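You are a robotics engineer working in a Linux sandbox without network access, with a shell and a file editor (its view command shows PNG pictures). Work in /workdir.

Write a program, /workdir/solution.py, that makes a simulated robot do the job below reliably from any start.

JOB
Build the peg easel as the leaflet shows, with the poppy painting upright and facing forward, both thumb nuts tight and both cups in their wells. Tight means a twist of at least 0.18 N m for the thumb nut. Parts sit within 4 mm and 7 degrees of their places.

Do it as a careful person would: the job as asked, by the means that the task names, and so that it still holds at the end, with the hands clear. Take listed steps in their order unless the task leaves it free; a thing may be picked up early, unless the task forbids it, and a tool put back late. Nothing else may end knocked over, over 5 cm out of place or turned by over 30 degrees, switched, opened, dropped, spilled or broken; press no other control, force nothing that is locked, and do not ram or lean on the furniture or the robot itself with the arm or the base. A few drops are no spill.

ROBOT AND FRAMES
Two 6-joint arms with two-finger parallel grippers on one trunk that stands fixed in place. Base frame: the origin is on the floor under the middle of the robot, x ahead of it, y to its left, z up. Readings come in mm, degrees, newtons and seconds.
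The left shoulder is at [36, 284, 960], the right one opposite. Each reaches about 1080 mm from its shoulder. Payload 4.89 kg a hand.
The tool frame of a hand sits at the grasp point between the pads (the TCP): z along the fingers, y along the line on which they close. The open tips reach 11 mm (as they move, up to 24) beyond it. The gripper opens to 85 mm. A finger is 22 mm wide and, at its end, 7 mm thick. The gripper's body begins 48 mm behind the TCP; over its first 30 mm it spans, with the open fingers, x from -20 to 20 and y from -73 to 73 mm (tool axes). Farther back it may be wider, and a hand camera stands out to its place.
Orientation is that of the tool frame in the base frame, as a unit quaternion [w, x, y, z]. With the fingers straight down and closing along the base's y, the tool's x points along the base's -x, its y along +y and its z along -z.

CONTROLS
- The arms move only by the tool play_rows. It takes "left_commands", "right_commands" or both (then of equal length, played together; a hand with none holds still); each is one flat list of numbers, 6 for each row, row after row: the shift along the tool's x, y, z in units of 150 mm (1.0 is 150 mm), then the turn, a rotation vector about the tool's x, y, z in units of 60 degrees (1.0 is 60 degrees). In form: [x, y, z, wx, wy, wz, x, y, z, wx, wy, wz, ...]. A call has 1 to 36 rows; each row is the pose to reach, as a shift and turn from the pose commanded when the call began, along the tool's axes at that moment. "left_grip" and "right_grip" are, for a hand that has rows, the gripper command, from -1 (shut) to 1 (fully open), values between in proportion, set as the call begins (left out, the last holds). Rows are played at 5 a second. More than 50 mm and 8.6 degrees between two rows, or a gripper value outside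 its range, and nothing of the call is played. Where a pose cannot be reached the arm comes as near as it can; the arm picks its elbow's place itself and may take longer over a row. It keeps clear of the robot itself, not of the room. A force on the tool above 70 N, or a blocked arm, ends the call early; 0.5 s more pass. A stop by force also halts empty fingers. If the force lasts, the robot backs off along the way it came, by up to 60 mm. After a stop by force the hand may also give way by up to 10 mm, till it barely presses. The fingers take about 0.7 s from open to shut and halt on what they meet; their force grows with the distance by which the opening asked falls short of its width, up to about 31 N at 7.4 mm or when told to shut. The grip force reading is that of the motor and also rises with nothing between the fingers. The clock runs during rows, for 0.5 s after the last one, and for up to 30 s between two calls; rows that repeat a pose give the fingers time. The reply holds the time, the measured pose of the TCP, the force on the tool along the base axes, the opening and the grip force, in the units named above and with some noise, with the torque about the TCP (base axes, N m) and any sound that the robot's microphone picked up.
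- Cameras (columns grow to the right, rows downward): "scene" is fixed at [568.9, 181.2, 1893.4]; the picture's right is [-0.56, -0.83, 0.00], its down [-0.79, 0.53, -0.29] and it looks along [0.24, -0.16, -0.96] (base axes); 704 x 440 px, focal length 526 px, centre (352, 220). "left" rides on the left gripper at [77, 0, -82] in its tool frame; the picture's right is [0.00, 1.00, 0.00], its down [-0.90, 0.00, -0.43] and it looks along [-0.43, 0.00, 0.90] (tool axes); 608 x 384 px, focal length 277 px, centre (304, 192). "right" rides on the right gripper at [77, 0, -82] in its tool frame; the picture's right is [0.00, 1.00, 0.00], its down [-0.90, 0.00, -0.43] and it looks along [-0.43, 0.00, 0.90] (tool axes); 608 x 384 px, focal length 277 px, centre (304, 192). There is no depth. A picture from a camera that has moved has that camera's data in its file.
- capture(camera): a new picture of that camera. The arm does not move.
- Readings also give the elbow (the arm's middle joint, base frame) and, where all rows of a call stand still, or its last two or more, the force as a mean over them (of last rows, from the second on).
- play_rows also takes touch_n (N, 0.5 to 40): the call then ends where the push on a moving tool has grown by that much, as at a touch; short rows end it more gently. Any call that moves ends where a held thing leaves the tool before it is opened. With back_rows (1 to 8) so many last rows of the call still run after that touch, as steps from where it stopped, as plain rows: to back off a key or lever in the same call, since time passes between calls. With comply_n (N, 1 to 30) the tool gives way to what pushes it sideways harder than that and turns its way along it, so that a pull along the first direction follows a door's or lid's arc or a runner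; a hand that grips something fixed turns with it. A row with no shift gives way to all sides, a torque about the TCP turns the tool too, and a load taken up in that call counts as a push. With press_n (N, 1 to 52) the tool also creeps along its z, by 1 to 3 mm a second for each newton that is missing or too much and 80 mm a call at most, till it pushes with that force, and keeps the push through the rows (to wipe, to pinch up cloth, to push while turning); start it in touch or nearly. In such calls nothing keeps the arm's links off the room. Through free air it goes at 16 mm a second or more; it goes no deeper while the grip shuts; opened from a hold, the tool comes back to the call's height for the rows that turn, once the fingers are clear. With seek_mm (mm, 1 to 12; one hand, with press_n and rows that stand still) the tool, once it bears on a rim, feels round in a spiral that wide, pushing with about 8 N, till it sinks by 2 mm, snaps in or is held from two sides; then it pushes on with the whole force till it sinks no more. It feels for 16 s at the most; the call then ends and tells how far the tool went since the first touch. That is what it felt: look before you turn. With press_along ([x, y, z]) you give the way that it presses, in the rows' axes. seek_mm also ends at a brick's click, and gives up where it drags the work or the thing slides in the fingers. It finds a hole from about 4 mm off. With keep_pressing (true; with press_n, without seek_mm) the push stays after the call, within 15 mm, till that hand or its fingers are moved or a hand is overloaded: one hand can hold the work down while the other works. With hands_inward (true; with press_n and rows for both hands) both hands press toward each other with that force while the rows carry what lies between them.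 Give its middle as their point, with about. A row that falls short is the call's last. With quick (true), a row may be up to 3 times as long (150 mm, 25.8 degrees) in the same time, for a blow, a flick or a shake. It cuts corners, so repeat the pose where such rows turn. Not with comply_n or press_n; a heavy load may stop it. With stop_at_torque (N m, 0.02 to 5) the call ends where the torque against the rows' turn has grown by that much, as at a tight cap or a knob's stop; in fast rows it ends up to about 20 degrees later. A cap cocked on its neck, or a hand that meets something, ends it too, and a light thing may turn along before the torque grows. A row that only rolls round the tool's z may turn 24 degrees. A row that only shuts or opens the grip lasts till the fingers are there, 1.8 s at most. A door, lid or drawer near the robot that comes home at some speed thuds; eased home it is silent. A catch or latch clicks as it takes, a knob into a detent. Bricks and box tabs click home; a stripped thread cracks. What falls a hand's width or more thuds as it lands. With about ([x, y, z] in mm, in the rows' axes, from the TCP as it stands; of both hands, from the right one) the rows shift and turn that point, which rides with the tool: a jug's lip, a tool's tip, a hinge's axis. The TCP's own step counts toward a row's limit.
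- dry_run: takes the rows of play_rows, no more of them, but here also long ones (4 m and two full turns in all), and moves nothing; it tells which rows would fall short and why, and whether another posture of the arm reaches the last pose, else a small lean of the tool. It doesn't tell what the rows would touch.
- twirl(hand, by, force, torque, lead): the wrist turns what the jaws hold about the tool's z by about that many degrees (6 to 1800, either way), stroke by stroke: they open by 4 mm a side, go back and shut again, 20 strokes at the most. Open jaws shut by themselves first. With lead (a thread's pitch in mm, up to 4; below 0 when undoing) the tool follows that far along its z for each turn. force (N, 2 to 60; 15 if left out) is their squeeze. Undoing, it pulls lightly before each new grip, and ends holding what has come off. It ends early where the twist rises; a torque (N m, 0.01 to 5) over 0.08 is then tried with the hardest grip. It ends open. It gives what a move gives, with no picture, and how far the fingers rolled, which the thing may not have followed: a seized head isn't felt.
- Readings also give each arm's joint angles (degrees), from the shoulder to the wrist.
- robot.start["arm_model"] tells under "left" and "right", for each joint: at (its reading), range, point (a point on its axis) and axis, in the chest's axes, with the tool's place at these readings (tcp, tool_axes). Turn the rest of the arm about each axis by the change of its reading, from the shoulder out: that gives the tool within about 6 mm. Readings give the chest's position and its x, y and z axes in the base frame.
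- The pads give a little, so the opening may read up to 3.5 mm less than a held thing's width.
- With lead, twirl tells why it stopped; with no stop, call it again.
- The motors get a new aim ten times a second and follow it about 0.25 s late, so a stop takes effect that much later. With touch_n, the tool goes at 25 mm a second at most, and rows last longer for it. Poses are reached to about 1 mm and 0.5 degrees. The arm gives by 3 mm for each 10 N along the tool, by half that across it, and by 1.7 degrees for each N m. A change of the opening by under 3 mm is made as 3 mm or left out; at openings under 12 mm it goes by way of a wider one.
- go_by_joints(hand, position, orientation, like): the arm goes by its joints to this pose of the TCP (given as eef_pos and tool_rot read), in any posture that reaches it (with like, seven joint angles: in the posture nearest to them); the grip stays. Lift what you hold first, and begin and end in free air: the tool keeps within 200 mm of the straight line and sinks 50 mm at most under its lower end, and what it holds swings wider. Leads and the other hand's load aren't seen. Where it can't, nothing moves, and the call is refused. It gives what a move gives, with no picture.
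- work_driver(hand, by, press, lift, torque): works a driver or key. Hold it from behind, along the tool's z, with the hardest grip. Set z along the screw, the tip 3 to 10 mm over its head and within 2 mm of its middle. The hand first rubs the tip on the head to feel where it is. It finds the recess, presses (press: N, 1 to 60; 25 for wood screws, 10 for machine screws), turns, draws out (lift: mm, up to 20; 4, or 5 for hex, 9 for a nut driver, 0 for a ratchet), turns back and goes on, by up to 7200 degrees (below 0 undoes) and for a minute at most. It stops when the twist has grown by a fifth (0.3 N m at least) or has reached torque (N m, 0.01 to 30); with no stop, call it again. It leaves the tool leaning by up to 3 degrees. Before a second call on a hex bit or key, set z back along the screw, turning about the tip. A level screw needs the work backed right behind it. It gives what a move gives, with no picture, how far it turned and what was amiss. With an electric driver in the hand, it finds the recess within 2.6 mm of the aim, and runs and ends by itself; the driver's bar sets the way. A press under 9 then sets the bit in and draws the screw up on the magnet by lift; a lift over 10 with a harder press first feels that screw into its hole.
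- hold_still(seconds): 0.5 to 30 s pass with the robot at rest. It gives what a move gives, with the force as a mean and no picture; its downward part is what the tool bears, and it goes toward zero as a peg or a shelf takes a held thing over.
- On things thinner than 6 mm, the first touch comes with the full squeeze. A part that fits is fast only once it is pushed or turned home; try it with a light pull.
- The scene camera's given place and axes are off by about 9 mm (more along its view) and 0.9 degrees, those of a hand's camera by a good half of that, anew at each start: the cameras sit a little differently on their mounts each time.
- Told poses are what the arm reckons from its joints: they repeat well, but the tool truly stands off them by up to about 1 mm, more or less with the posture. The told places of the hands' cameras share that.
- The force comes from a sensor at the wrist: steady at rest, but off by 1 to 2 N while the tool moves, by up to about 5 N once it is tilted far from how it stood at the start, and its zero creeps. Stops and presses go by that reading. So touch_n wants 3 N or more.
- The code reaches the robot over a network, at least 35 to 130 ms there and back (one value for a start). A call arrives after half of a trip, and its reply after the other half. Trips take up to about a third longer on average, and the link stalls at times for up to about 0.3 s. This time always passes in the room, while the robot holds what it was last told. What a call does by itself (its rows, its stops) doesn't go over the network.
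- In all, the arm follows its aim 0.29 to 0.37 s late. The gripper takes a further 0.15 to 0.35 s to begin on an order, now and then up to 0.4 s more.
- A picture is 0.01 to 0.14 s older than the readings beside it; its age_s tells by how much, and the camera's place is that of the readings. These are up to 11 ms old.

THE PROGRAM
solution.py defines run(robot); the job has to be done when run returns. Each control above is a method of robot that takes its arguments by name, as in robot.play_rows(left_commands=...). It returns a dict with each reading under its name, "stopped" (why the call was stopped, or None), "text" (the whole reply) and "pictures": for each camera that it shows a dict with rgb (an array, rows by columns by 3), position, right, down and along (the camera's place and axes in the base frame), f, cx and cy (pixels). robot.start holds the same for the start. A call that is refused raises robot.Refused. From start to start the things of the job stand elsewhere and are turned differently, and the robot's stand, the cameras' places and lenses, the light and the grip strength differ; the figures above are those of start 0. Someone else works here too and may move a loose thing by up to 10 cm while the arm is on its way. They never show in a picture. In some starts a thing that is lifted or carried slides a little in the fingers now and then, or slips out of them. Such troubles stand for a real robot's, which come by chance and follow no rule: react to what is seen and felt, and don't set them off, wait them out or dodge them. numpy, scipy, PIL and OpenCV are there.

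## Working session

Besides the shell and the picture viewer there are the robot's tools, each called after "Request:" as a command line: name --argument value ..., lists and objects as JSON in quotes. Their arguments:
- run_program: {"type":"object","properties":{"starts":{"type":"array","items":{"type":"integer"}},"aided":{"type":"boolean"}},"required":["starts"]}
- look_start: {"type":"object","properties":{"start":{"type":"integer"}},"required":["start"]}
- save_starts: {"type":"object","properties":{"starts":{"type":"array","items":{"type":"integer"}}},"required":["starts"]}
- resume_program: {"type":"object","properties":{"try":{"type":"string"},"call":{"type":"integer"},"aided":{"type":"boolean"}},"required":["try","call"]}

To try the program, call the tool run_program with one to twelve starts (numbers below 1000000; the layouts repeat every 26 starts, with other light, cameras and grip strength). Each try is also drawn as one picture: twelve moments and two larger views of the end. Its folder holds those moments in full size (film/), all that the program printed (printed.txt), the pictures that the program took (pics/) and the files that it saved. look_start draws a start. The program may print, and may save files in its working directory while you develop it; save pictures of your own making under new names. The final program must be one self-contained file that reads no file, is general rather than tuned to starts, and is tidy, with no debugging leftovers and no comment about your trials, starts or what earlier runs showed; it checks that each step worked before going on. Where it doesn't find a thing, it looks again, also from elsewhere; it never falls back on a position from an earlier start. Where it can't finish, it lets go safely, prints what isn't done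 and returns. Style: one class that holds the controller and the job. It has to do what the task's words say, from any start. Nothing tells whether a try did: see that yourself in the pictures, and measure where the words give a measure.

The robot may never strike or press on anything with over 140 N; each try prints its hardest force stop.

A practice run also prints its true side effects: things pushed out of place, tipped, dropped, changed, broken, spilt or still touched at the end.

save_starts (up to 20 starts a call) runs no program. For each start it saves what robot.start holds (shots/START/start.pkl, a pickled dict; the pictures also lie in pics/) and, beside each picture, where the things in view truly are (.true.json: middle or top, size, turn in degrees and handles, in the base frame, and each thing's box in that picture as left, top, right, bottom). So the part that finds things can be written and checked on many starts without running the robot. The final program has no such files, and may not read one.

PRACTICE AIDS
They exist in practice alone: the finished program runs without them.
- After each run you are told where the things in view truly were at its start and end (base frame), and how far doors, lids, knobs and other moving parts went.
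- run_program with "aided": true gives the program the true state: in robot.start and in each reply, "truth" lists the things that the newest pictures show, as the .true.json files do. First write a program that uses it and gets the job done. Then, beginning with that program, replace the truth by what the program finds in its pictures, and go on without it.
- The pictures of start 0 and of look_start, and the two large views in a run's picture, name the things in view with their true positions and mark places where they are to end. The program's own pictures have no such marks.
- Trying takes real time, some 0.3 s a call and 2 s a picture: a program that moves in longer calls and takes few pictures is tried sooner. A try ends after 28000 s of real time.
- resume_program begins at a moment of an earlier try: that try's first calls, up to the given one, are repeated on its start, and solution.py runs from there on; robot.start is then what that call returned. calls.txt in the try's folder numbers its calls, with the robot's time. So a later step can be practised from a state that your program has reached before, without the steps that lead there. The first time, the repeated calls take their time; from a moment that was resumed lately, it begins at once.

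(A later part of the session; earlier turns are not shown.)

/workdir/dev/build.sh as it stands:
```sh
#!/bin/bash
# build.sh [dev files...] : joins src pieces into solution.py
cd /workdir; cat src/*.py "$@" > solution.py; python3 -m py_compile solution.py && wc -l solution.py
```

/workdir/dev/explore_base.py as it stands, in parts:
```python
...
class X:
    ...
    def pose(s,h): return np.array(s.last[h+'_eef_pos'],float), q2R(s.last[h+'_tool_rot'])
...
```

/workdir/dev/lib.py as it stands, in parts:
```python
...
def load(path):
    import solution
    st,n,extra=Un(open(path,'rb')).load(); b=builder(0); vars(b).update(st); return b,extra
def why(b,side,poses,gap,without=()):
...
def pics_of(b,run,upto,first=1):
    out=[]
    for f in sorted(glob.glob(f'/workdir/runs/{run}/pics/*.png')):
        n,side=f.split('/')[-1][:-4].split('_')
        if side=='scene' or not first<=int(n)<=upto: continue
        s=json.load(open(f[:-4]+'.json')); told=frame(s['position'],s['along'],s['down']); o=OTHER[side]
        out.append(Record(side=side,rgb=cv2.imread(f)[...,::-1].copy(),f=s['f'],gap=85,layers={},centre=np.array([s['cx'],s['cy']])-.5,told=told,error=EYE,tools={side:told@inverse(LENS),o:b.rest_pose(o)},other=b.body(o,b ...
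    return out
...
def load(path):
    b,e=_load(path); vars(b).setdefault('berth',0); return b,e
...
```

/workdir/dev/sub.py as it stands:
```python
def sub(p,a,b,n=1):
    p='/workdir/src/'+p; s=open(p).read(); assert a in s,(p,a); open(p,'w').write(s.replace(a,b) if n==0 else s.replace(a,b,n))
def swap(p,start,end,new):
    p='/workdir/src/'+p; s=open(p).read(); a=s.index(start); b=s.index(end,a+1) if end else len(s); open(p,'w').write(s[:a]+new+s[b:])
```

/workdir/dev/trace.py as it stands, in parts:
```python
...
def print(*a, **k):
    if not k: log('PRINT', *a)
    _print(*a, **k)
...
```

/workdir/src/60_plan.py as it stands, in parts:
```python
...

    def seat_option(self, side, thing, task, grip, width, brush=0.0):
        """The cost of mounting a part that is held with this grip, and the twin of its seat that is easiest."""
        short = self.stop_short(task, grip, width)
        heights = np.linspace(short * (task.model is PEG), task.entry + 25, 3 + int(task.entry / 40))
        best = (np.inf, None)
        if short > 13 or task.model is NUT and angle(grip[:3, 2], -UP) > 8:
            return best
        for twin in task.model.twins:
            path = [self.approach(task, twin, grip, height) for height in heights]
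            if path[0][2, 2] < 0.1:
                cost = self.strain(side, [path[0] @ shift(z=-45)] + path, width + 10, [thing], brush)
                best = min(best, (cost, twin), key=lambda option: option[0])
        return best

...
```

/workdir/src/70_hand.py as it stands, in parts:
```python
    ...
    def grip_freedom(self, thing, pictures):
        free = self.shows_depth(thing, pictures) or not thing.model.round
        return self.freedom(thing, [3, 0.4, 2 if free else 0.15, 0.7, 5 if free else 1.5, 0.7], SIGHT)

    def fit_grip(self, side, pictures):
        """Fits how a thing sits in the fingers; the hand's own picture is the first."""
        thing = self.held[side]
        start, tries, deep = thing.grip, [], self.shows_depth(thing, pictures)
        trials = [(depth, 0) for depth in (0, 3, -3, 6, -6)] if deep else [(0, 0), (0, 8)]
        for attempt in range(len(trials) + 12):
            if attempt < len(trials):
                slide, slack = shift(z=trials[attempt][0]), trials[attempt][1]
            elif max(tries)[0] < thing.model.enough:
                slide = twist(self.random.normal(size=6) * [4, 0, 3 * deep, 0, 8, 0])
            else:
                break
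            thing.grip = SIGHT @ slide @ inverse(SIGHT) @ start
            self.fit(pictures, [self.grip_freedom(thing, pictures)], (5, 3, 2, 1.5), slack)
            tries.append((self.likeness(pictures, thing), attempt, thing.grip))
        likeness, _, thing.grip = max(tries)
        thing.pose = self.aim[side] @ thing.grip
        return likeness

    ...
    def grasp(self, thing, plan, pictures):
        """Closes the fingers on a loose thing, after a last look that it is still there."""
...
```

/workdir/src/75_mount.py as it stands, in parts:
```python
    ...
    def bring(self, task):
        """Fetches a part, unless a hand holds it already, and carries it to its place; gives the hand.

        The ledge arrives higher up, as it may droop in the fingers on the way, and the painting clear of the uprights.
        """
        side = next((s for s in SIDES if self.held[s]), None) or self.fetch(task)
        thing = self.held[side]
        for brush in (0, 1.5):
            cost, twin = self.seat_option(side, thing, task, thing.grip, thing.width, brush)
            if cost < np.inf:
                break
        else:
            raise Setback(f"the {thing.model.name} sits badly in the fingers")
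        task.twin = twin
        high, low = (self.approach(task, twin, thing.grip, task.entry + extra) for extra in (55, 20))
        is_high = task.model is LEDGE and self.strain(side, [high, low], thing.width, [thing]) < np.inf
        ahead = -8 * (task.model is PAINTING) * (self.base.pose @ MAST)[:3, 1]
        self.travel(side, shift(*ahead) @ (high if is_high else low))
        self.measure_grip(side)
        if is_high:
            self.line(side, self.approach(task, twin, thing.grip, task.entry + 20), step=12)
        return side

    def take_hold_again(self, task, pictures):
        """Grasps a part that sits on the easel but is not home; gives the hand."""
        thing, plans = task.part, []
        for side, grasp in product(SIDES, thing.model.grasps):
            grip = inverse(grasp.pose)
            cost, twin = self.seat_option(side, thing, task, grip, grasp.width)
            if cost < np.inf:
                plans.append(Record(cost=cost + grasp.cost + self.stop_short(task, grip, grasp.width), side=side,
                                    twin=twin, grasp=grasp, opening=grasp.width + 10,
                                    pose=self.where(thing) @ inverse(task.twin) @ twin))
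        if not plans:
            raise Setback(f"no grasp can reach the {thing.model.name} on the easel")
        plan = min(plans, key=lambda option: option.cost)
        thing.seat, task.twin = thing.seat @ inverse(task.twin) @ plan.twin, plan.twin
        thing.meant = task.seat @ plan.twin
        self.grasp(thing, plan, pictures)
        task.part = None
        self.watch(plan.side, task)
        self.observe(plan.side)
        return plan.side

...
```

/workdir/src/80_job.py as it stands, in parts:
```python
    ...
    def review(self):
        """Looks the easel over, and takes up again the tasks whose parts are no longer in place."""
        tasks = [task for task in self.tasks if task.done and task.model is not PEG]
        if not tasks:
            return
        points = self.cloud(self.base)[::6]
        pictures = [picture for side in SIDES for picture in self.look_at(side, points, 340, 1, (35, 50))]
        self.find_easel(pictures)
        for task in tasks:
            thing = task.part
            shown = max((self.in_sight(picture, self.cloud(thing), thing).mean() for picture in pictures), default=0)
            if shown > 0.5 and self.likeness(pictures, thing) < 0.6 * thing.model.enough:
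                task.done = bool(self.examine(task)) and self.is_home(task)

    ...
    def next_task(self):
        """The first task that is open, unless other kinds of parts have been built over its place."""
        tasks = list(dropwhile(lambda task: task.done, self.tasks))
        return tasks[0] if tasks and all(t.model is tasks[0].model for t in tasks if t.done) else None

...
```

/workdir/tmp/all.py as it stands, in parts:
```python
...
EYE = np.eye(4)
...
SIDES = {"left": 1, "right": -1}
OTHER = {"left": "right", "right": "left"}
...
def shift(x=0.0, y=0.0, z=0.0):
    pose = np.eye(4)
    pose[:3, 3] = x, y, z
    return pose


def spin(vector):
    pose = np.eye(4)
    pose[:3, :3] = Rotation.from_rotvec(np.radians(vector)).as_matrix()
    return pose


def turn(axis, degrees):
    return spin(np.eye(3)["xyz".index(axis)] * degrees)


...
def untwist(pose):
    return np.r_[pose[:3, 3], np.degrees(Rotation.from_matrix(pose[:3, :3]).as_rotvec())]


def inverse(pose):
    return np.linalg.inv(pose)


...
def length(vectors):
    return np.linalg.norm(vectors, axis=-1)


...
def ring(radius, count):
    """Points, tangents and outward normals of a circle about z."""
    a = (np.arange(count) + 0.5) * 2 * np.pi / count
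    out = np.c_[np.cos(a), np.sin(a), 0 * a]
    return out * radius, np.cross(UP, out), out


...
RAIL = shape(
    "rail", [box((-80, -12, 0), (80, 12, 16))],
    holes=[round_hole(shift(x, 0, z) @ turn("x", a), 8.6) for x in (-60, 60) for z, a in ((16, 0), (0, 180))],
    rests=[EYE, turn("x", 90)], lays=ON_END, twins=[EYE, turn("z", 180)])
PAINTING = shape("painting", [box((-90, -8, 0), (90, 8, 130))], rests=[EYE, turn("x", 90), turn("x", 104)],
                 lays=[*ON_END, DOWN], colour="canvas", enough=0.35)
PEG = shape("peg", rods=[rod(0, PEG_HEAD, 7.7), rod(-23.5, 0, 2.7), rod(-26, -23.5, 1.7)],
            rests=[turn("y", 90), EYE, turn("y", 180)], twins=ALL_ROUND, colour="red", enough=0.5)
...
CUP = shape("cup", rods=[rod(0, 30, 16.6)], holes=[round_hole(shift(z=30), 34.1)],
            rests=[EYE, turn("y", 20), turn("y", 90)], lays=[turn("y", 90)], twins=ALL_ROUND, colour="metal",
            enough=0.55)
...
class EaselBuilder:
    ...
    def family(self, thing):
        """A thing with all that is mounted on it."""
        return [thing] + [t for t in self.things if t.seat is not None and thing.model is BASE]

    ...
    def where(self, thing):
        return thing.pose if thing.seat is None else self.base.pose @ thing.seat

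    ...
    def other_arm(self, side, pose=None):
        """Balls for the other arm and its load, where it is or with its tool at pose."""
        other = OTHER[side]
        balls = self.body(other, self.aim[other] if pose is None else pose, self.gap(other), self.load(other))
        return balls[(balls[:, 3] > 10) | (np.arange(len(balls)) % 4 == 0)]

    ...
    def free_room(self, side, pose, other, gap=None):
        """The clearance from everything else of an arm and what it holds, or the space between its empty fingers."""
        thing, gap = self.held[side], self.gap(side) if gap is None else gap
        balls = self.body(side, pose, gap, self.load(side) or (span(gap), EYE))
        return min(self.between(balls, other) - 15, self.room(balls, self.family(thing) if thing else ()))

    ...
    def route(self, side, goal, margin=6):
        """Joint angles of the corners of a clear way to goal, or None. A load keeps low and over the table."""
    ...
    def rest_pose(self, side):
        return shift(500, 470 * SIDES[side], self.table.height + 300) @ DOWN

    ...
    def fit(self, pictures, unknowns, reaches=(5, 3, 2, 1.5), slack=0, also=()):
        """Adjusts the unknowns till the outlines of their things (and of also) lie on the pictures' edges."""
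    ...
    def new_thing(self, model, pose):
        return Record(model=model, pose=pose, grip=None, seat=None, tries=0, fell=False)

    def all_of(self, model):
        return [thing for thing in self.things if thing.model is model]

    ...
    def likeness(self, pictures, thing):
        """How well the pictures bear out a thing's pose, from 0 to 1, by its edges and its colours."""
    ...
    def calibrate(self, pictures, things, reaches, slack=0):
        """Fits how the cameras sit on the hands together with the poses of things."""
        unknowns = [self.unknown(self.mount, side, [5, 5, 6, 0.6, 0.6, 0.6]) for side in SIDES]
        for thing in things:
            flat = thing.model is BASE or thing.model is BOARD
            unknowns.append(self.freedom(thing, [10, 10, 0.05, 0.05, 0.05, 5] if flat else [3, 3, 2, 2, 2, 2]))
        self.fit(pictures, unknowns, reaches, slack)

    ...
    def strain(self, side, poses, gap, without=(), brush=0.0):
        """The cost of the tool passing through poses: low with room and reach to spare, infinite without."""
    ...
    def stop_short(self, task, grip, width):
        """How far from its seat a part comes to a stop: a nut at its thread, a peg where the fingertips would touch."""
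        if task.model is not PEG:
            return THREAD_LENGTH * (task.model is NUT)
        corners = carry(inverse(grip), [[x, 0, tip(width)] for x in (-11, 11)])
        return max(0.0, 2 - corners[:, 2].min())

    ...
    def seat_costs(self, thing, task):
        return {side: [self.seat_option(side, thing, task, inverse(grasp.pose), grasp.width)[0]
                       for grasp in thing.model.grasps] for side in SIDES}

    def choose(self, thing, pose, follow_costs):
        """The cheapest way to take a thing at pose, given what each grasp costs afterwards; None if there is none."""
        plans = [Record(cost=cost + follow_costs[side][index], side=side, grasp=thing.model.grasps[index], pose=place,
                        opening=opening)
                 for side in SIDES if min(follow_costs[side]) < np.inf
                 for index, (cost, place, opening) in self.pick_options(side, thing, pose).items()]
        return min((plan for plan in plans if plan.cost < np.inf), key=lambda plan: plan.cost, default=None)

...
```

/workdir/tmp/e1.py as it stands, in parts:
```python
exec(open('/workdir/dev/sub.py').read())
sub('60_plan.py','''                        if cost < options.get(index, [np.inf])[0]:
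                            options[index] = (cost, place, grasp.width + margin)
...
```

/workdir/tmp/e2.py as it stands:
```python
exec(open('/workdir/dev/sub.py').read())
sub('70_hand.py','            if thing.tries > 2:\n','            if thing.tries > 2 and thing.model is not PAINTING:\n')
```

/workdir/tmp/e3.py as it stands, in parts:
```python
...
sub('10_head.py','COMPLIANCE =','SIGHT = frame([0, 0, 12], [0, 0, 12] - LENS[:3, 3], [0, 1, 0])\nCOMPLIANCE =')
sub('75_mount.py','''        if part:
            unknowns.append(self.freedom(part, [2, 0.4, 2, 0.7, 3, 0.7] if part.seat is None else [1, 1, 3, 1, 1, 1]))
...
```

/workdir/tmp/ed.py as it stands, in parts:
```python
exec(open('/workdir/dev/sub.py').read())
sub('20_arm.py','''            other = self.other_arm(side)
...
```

View /workdir/tmp/v1.png

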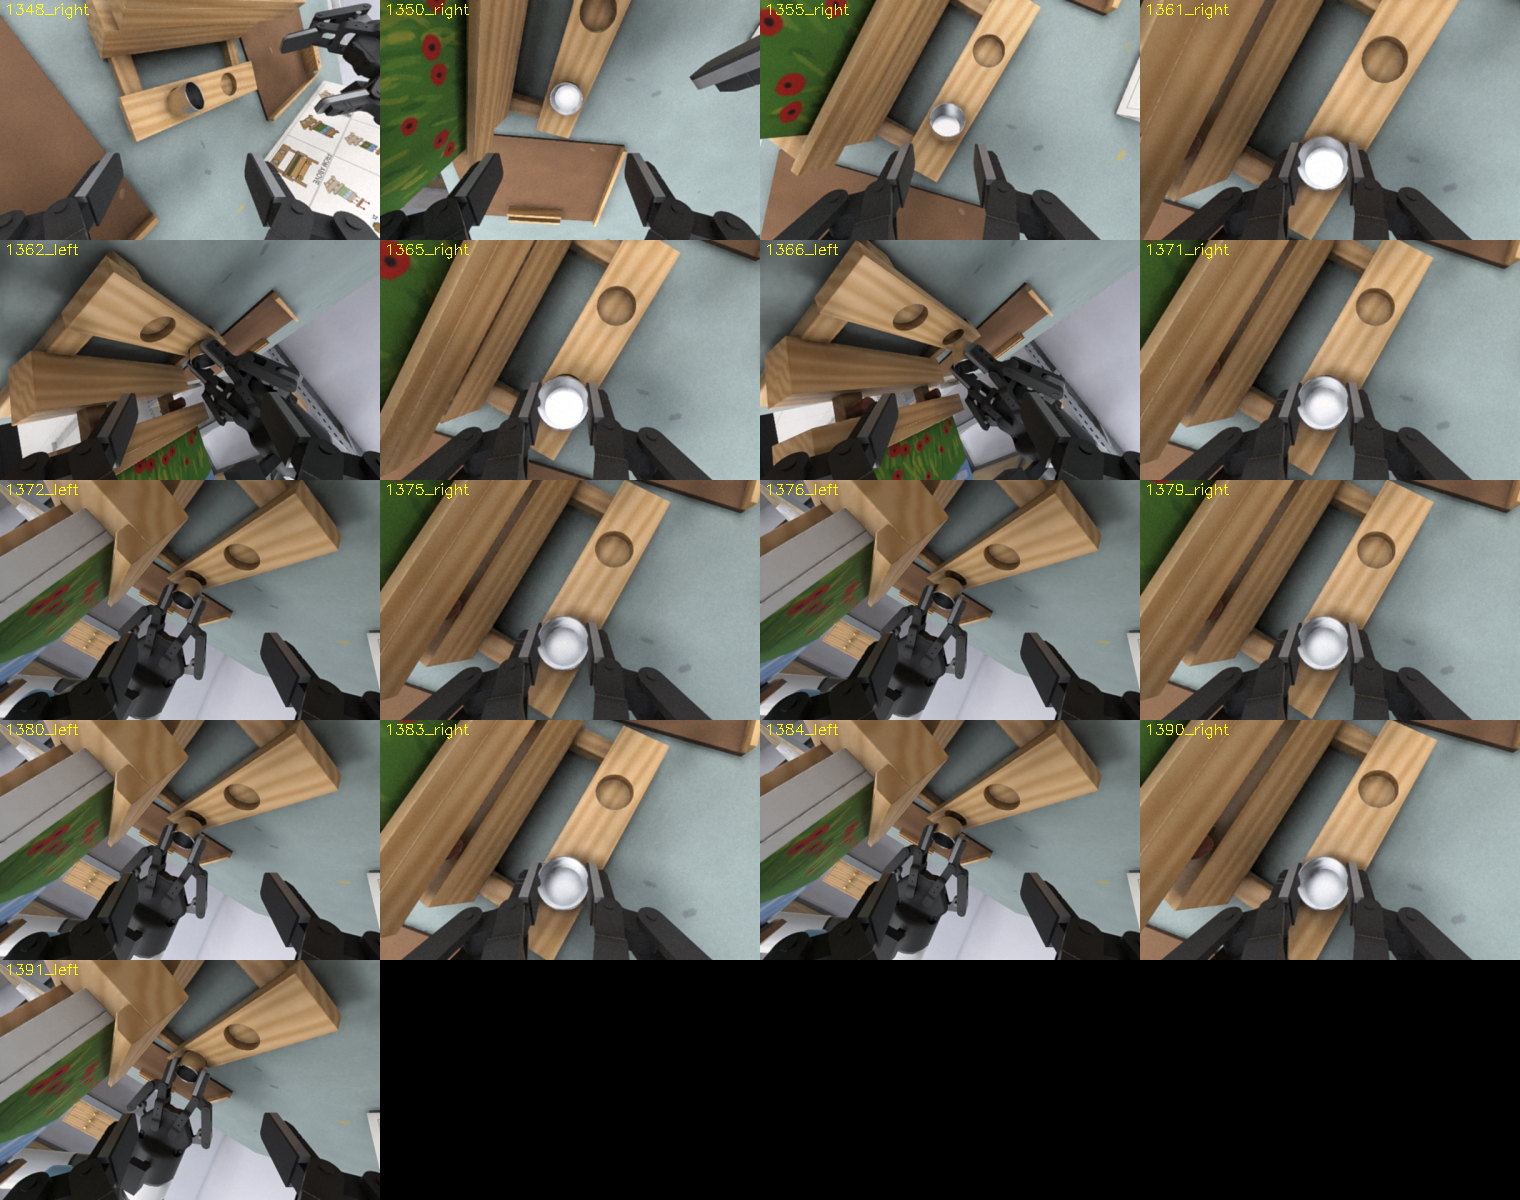

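```bash
cd /workdir; export OMP_NUM_THREADS=1 OPENBLAS_NUM_THREADS=1; cat > tmp/e.py <<'E'
exec(open('/workdir/dev/sub.py').read())
sub('70_hand.py','''        trials = [(depth, 0) for depth in (0, 3, -3, 6, -6)] if deep else [(0, 0), (0, 8)]
''','''        trials = [(shift(z=depth), 0) for depth in (0, 3, -3, 6, -6)] if deep else [(EYE, 0), (EYE, 8)]
        trials += [(turn("y", tilt), 4) for tilt in (10, -10, 20, -20, 30, -30) if thing.model is CUP]
''')
sub('70_hand.py','''                slide, slack = shift(z=trials[attempt][0]), trials[attempt][1]
''','''                slide, slack = trials[attempt]
''')
E
python3 tmp/e.py; cat > tmp/cup2.py <<'E'
exec(open('/workdir/dev/lib.py').read())
R={5014:(757,-64,80),5012:(757,42,93),5013:(799,43,94),5015:(761,88,97),5016:(799,-5,87),5018:(801,-7,87),5019:(759,-119,75),5020:(758,-118,76),5021:(759,-11,87),5022:(800,30,92),5023:(758,-59,81)}
for s in list(R)[int(sys.argv[1])::2]:
    x,y,yaw=R[s]
    b,_=load(sorted(glob.glob('/workdir/runs/081_start2069/c*_install.pkl'))[-1])
    last=max(int(f.split('/')[-1].split('_')[0]) for f in glob.glob(f'/workdir/runs/083_start{s}/pics/*.png'))
    P=pics_of(b,f'083_start{s}',last,last-115)
    b.base.pose=shift(x,y,740)@turn('z',yaw)
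    b.mount={s:EYE for s in SIDES}; b.trim={s:EYE for s in SIDES}; b.gains={s:np.ones(3) for s in SIDES}
    b.things=[t for t in b.family(b.base) if t.model is not CUP]
    b.calibrate(P[-9:],[b.base],(4,4,3,2,1.5,1.5),slack=14)
    for task in b.tasks[10:]:
        well=(b.base.pose@task.seat)[:3,3]
        H=[p for p in P if length(p.tools[p.side][:3,3]-well-[0,0,40])<28]
        for p in H[-2:]:
            tool=p.tools[p.side]; p.gap=34; p.layers={}
            cup=b.new_thing(CUP,shift(z=14)@b.base.pose@task.seat); cup.grip=g=inverse(tool)@cup.pose; cup.width=34
            b.things.append(cup); b.held[p.side]=cup; b.aim[p.side]=tool
            b.fit([p],[b.grip_freedom(cup,[p])],(5,3,2,1.5),0); l0=b.likeness([p],cup); a0=untwist(cup.grip@inverse(g))[4]; cup.grip=g
            l=b.fit_grip(p.side,[p]); print(s,p.n,p.side,'old',round(l0,2),round(a0,1),'new',round(l,2),round(untwist(cup.grip@inverse(g))[4],1),flush=True)
            b.held[p.side]=None; b.things.pop()
E
(python3 tmp/cup2.py 0 > tmp/o0.txt 2>&1 & python3 tmp/cup2.py 1 > tmp/o1.txt 2>&1; wait); cat tmp/o0.txt tmp/o1.txt
```

```text
5014 1383 right old 0.52 -1.3 new 0.68 -20.0
5014 1390 right old 0.32 -0.4 new 0.39 -10.1
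5014 1432 left old 0.61 -0.1 new 0.62 -0.1
5013 1057 right old 0.25 3.1 new 0.39 -5.4
5013 1063 right old 0.21 1.2 new 0.33 -1.5
5013 1110 left old 0.52 -2.4 new 0.57 -4.2
5013 1114 left old 0.49 -2.9 new 0.51 -3.5
5016 870 right old 0.78 -0.8 new 0.78 -0.8
5016 874 right old 0.49 1.3 new 0.77 -1.8
5016 912 left old 0.05 0.6 new 0.64 -1.2
5016 916 left old 0.05 0.4 new 0.52 13.7
5019 889 right old 0.36 3.1 new 0.37 -4.8
5019 895 right old 0.72 0.3 new 0.72 0.3
5019 945 right old 0.76 -0.3 new 0.76 -0.3
5019 949 right old 0.78 -0.6 new 0.78 -0.6
5021 1053 right old 0.74 0.5 new 0.74 0.5
5021 1057 right old 0.75 0.0 new 0.75 0.0
5021 1099 left old 0.81 -0.0 new 0.81 -0.0
5021 1103 left old 0.8 0.2 new 0.8 0.2
5023 1072 left old 0.74 -0.0 new 0.74 -0.0
5023 1076 left old 0.73 -3.0 new 0.73 -3.0
5012 903 right old 0.49 0.0 new 0.52 -9.8
5012 907 right old 0.48 -0.4 new 0.48 -0.6
5012 949 left old 0.65 -2.5 new 0.65 -2.5
5012 953 left old 0.62 -0.4 new 0.62 -0.4
5015 893 right old 0.77 0.4 new 0.77 0.4
5015 931 left old 0.57 0.4 new 0.57 0.4
5015 935 left old 0.59 -0.2 new 0.59 -0.1
5018 958 right old 0.78 0.5 new 0.78 0.5
5018 962 right old 0.78 0.5 new 0.78 0.5
5018 1000 left old 0.65 0.3 new 0.65 0.3
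5020 911 right old 0.65 0.4 new 0.65 0.4
5020 915 right old 0.6 -0.3 new 0.6 -0.4
5020 966 right old 0.82 -0.3 new 0.82 -0.3
5022 909 right old 0.73 -0.1 new 0.73 -0.1
5022 913 right old 0.71 -0.0 new 0.71 -0.0
5022 954 left old 0.67 0.1 new 0.67 0.1
```

```bash
cd /workdir; export OMP_NUM_THREADS=1 OPENBLAS_NUM_THREADS=1; cat > tmp/e.py <<'E'
exec(open('/workdir/dev/sub.py').read())
sub('70_hand.py','''        trials = [(shift(z=depth), 0) for depth in (0, 3, -3, 6, -6)] if deep else [(EYE, 0), (EYE, 8)]
        trials += [(turn("y", tilt), 4) for tilt in (10, -10, 20, -20, 30, -30) if thing.model is CUP]
''','''        trials = [(turn("y", tilt), 4, 0.08) for tilt in (10, -10, 20, -20, 30, -30) if thing.model is CUP]
        trials += [(shift(z=depth), 0, 0) for depth in (0, 3, -3, 6, -6)] if deep else [(EYE, 0, 0), (EYE, 8, 0)]
''')
sub('70_hand.py','''                slide, slack = trials[attempt]
''','''                slide, slack, handicap = trials[attempt]
''')
sub('70_hand.py','''            tries.append((self.likeness(pictures, thing), attempt, thing.grip))
''','''            tries.append((self.likeness(pictures, thing) - handicap, attempt, thing.grip))
''')
sub('75_mount.py','''            if cost < np.inf:
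                plans.append(Record(cost=cost + grasp.cost + self.stop_short(task, grip, grasp.width), side=side,
                                    twin=twin, grasp=grasp, opening=grasp.width + 10,
                                    pose=self.where(thing) @ inverse(task.twin) @ twin))
''','''            if cost < np.inf:
                pose, opening = self.where(thing) @ inverse(task.twin) @ twin, grasp.width + 10
                path = [pose @ grasp.pose @ shift(z=-back) for back in (0, 30, 60)]
                cost += grasp.cost + self.stop_short(task, grip, grasp.width)
                cost += min(self.strain(side, path, opening, [thing], 1.5), 30)
                plans.append(Record(cost=cost, side=side, twin=twin, grasp=grasp, opening=opening, pose=pose))
''')
sub('80_job.py','''        tasks = [task for task in self.tasks if task.done and task.model is not PEG]
        if not tasks:
''','''        clamped = any(task.fast for task in self.tasks)
        tasks = [t for t in self.tasks if t.done and t.model is not PEG and not (t.model is RAIL and clamped)]
        if not tasks:
''')
E
python3 tmp/e.py; cat > tmp/cup3.py <<'E'
exec(open('/workdir/dev/lib.py').read())
class Stop(Exception): pass
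def g(self,thing,plan,pics): raise Stop(plan)
EaselBuilder.grasp=g
for run in ('081_start2069','081_start2064')[int(sys.argv[1])::2]:
  for axis in ring(24,6)[0]:
    b,_=load(sorted(glob.glob(f'/workdir/runs/{run}/c*_install.pkl'))[-1]); task=b.tasks[10]; cup=task.part
    for s in SIDES: b.aim[s]=b.rest_pose(s)
    cup.seat=task.seat@task.twin@shift(z=20)@spin(axis)@shift(z=-15)
    try: b.take_hold_again(task,[])
    except Stop as e:
        p=e.args[0]; tool=p.pose@p.grasp.pose
        print(run,(b.where(cup))[:3,2],p.side,round(p.cost,1),tool[:3,2],why(b,p.side,[tool,tool@shift(z=-60)],44,[cup])[:2],b.route(p.side,tool@shift(z=-60)) is not None,flush=True)
E
cat > tmp/pt2.py <<'E'
exec(open('/workdir/dev/lib.py').read())
class Stop(Exception): pass
def g(self,side,goal,gap=None): raise Stop(side,goal)
EaselBuilder.travel=g
for d in ('079_start2053','081_start2054','081_start2065','079_start2044'):
    for f in sorted(glob.glob('/workdir/runs/'+d+'/c*_install.pkl')):
        b,_=load(f); task=b.next_task()
        if task and task.model is PAINTING and not any(b.held.values()):
            t=b.all_of(PAINTING)[0]; p=b.choose(t,t.pose,b.seat_costs(t,task))
            t.grip=inverse(p.grasp.pose); t.width=16; b.held[p.side]=t; b.aim[p.side]=shift(z=40)@p.pose@p.grasp.pose; t.pose=b.aim[p.side]@t.grip
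            o=OTHER[p.side]; b.aim[o]=b.rest_pose(o); b.reading[p.side+'_finger_gap']=16
            try: b.bring(task)
            except Stop as e:
                side,goal=e.args; print(d,round(b.free_room(side,goal,b.other_arm(side),16),2),[b.route(side,goal,m) is not None for m in (20,6)],flush=True)
            break
E
(python3 tmp/cup3.py 0 > tmp/o0.txt 2>&1 & (python3 tmp/cup3.py 1; python3 tmp/pt2.py) > tmp/o1.txt 2>&1; wait); cat tmp/o0.txt tmp/o1.txt; grep -n "measure_grip\|fit_grip" src/*.py; awk 'length>120' src/*.py
```

```text
081_start2069 [-0.28 -0.29  0.91] right 7.9 [ 0.2   0.79 -0.58] (np.float64(0.6), 'base') True
081_start2069 [ 0.11 -0.39  0.91] right 4.4 [-0.19  0.67 -0.72] (np.float64(5.9), 'base') True
081_start2069 [ 0.39 -0.1   0.91] right 32.9 [-0.45  0.42 -0.79] re False
081_start2069 [0.28 0.29 0.91] right 6.1 [-0.26  0.31 -0.91] (np.float64(3.5), 'base') True
081_start2069 [-0.11  0.39  0.91] right 32.9 [ 0.02 -0.07 -1.  ] (np.float64(-47.9), 'nut') True
081_start2069 [-0.39  0.1   0.91] right 32.9 [ 0.29  0.23 -0.93] (np.float64(-20.9), 'ledge') False
081_start2064 [-0.3  -0.28  0.91] right 33.7 [ 0.19  0.58 -0.79] (np.float64(-16.7), 'ledge') False
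081_start2064 [ 0.09 -0.39  0.91] right 5.5 [-0.16  0.67 -0.72] (np.float64(5.9), 'base') True
081_start2064 [ 0.39 -0.11  0.91] right 33.7 [-0.43  0.44 -0.79] re False
081_start2064 [0.3  0.28 0.91] right 33.7 [-0.37  0.06 -0.93] re False
081_start2064 [-0.09  0.4   0.91] right 7.5 [-0.1   0.42 -0.9 ] (np.float64(4.3), 'ledge') True
081_start2064 [-0.39  0.12  0.91] right 33.7 [ 0.3   0.22 -0.93] (np.float64(-33.6), 'rail') False
079_start2053 9.03 [True, True]
081_start2054 8.19 [True, True]
081_start2065 8.28 [True, True]
079_start2044 8.49 [True, True]
src/70_hand.py:20:    def fit_grip(self, side, pictures):
src/70_hand.py:40:    def measure_grip(self, side):
src/70_hand.py:42:        return self.fit_grip(side, [self.capture(side)])
src/70_hand.py:72:        self.measure_grip(plan.side)
src/70_hand.py:131:        self.measure_grip(side)
src/75_mount.py:41:            self.fit_grip(side, pictures[:1] if thing.model is CUP else pictures)
src/75_mount.py:195:        self.measure_grip(side)
```

```bash
cd /workdir; export OMP_NUM_THREADS=1 OPENBLAS_NUM_THREADS=1; cat > tmp/e.py <<'E'
exec(open('/workdir/dev/sub.py').read())
sub('75_mount.py','''        for side, grasp in product(SIDES, thing.model.grasps):
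            grip = inverse(grasp.pose)
            cost, twin = self.seat_option(side, thing, task, grip, grasp.width)
''','''        for side, grasp, twin in product(SIDES, thing.model.grasps, thing.model.twins):
            grip = inverse(grasp.pose)
            cost = self.seat_option(side, thing, task, grip, grasp.width, twins=[twin])[0]
''')
sub('60_plan.py','''    def seat_option(self, side, thing, task, grip, width, brush=0.0):
''','''    def seat_option(self, side, thing, task, grip, width, brush=0.0, twins=None):
''')
sub('60_plan.py','''        for twin in task.model.twins:
            path = [self.approach''','''        for twin in twins or task.model.twins:
            path = [self.approach''')
E
python3 tmp/e.py; time (python3 tmp/cup3.py 0 > tmp/o0.txt 2>&1 & (python3 tmp/cup3.py 1) > tmp/o1.txt 2>&1; wait); cat tmp/o0.txt tmp/o1.txt
```

```text
081_start2069 [-0.28 -0.29  0.91] right 7.9 [ 0.2   0.79 -0.58] (np.float64(0.6), 'base') True
081_start2069 [ 0.11 -0.39  0.91] right 4.4 [-0.19  0.67 -0.72] (np.float64(5.9), 'base') True
081_start2069 [ 0.39 -0.1   0.91] right 32.9 [-0.45  0.42 -0.79] re False
081_start2069 [0.28 0.29 0.91] right 6.1 [-0.26  0.31 -0.91] (np.float64(3.5), 'base') True
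081_start2069 [-0.11  0.39  0.91] right 5.3 [-0.19  0.13 -0.97] (np.float64(7.4), 'base') True
081_start2069 [-0.39  0.1   0.91] right 6.8 [ 0.06  0.4  -0.91] (np.float64(1.6), 'base') True
081_start2064 [-0.3  -0.28  0.91] right 33.7 [ 0.19  0.58 -0.79] (np.float64(-16.7), 'ledge') False
081_start2064 [ 0.09 -0.39  0.91] right 5.5 [-0.16  0.67 -0.72] (np.float64(5.9), 'base') True
081_start2064 [ 0.39 -0.11  0.91] right 33.7 [-0.43  0.44 -0.79] re False
081_start2064 [0.3  0.28 0.91] right 33.7 [-0.37  0.06 -0.93] re False
081_start2064 [-0.09  0.4   0.91] right 7.5 [-0.1   0.42 -0.9 ] (np.float64(4.3), 'ledge') True
081_start2064 [-0.39  0.12  0.91] right 33.7 [ 0.3   0.22 -0.93] (np.float64(-33.6), 'rail') False
real	0m5.951s
user	0m10.800s
sys	0m0.159s
```

```bash
cd /workdir; dev/build.sh; awk 'length>120' src/*.py; cp solution.py tmp/clean_084.py; cp -r src tmp/src_bak15; python3 -m pyflakes solution.py 2>&1 | head
```

```text
2577 solution.py
python3.13: No module named pyflakes
```

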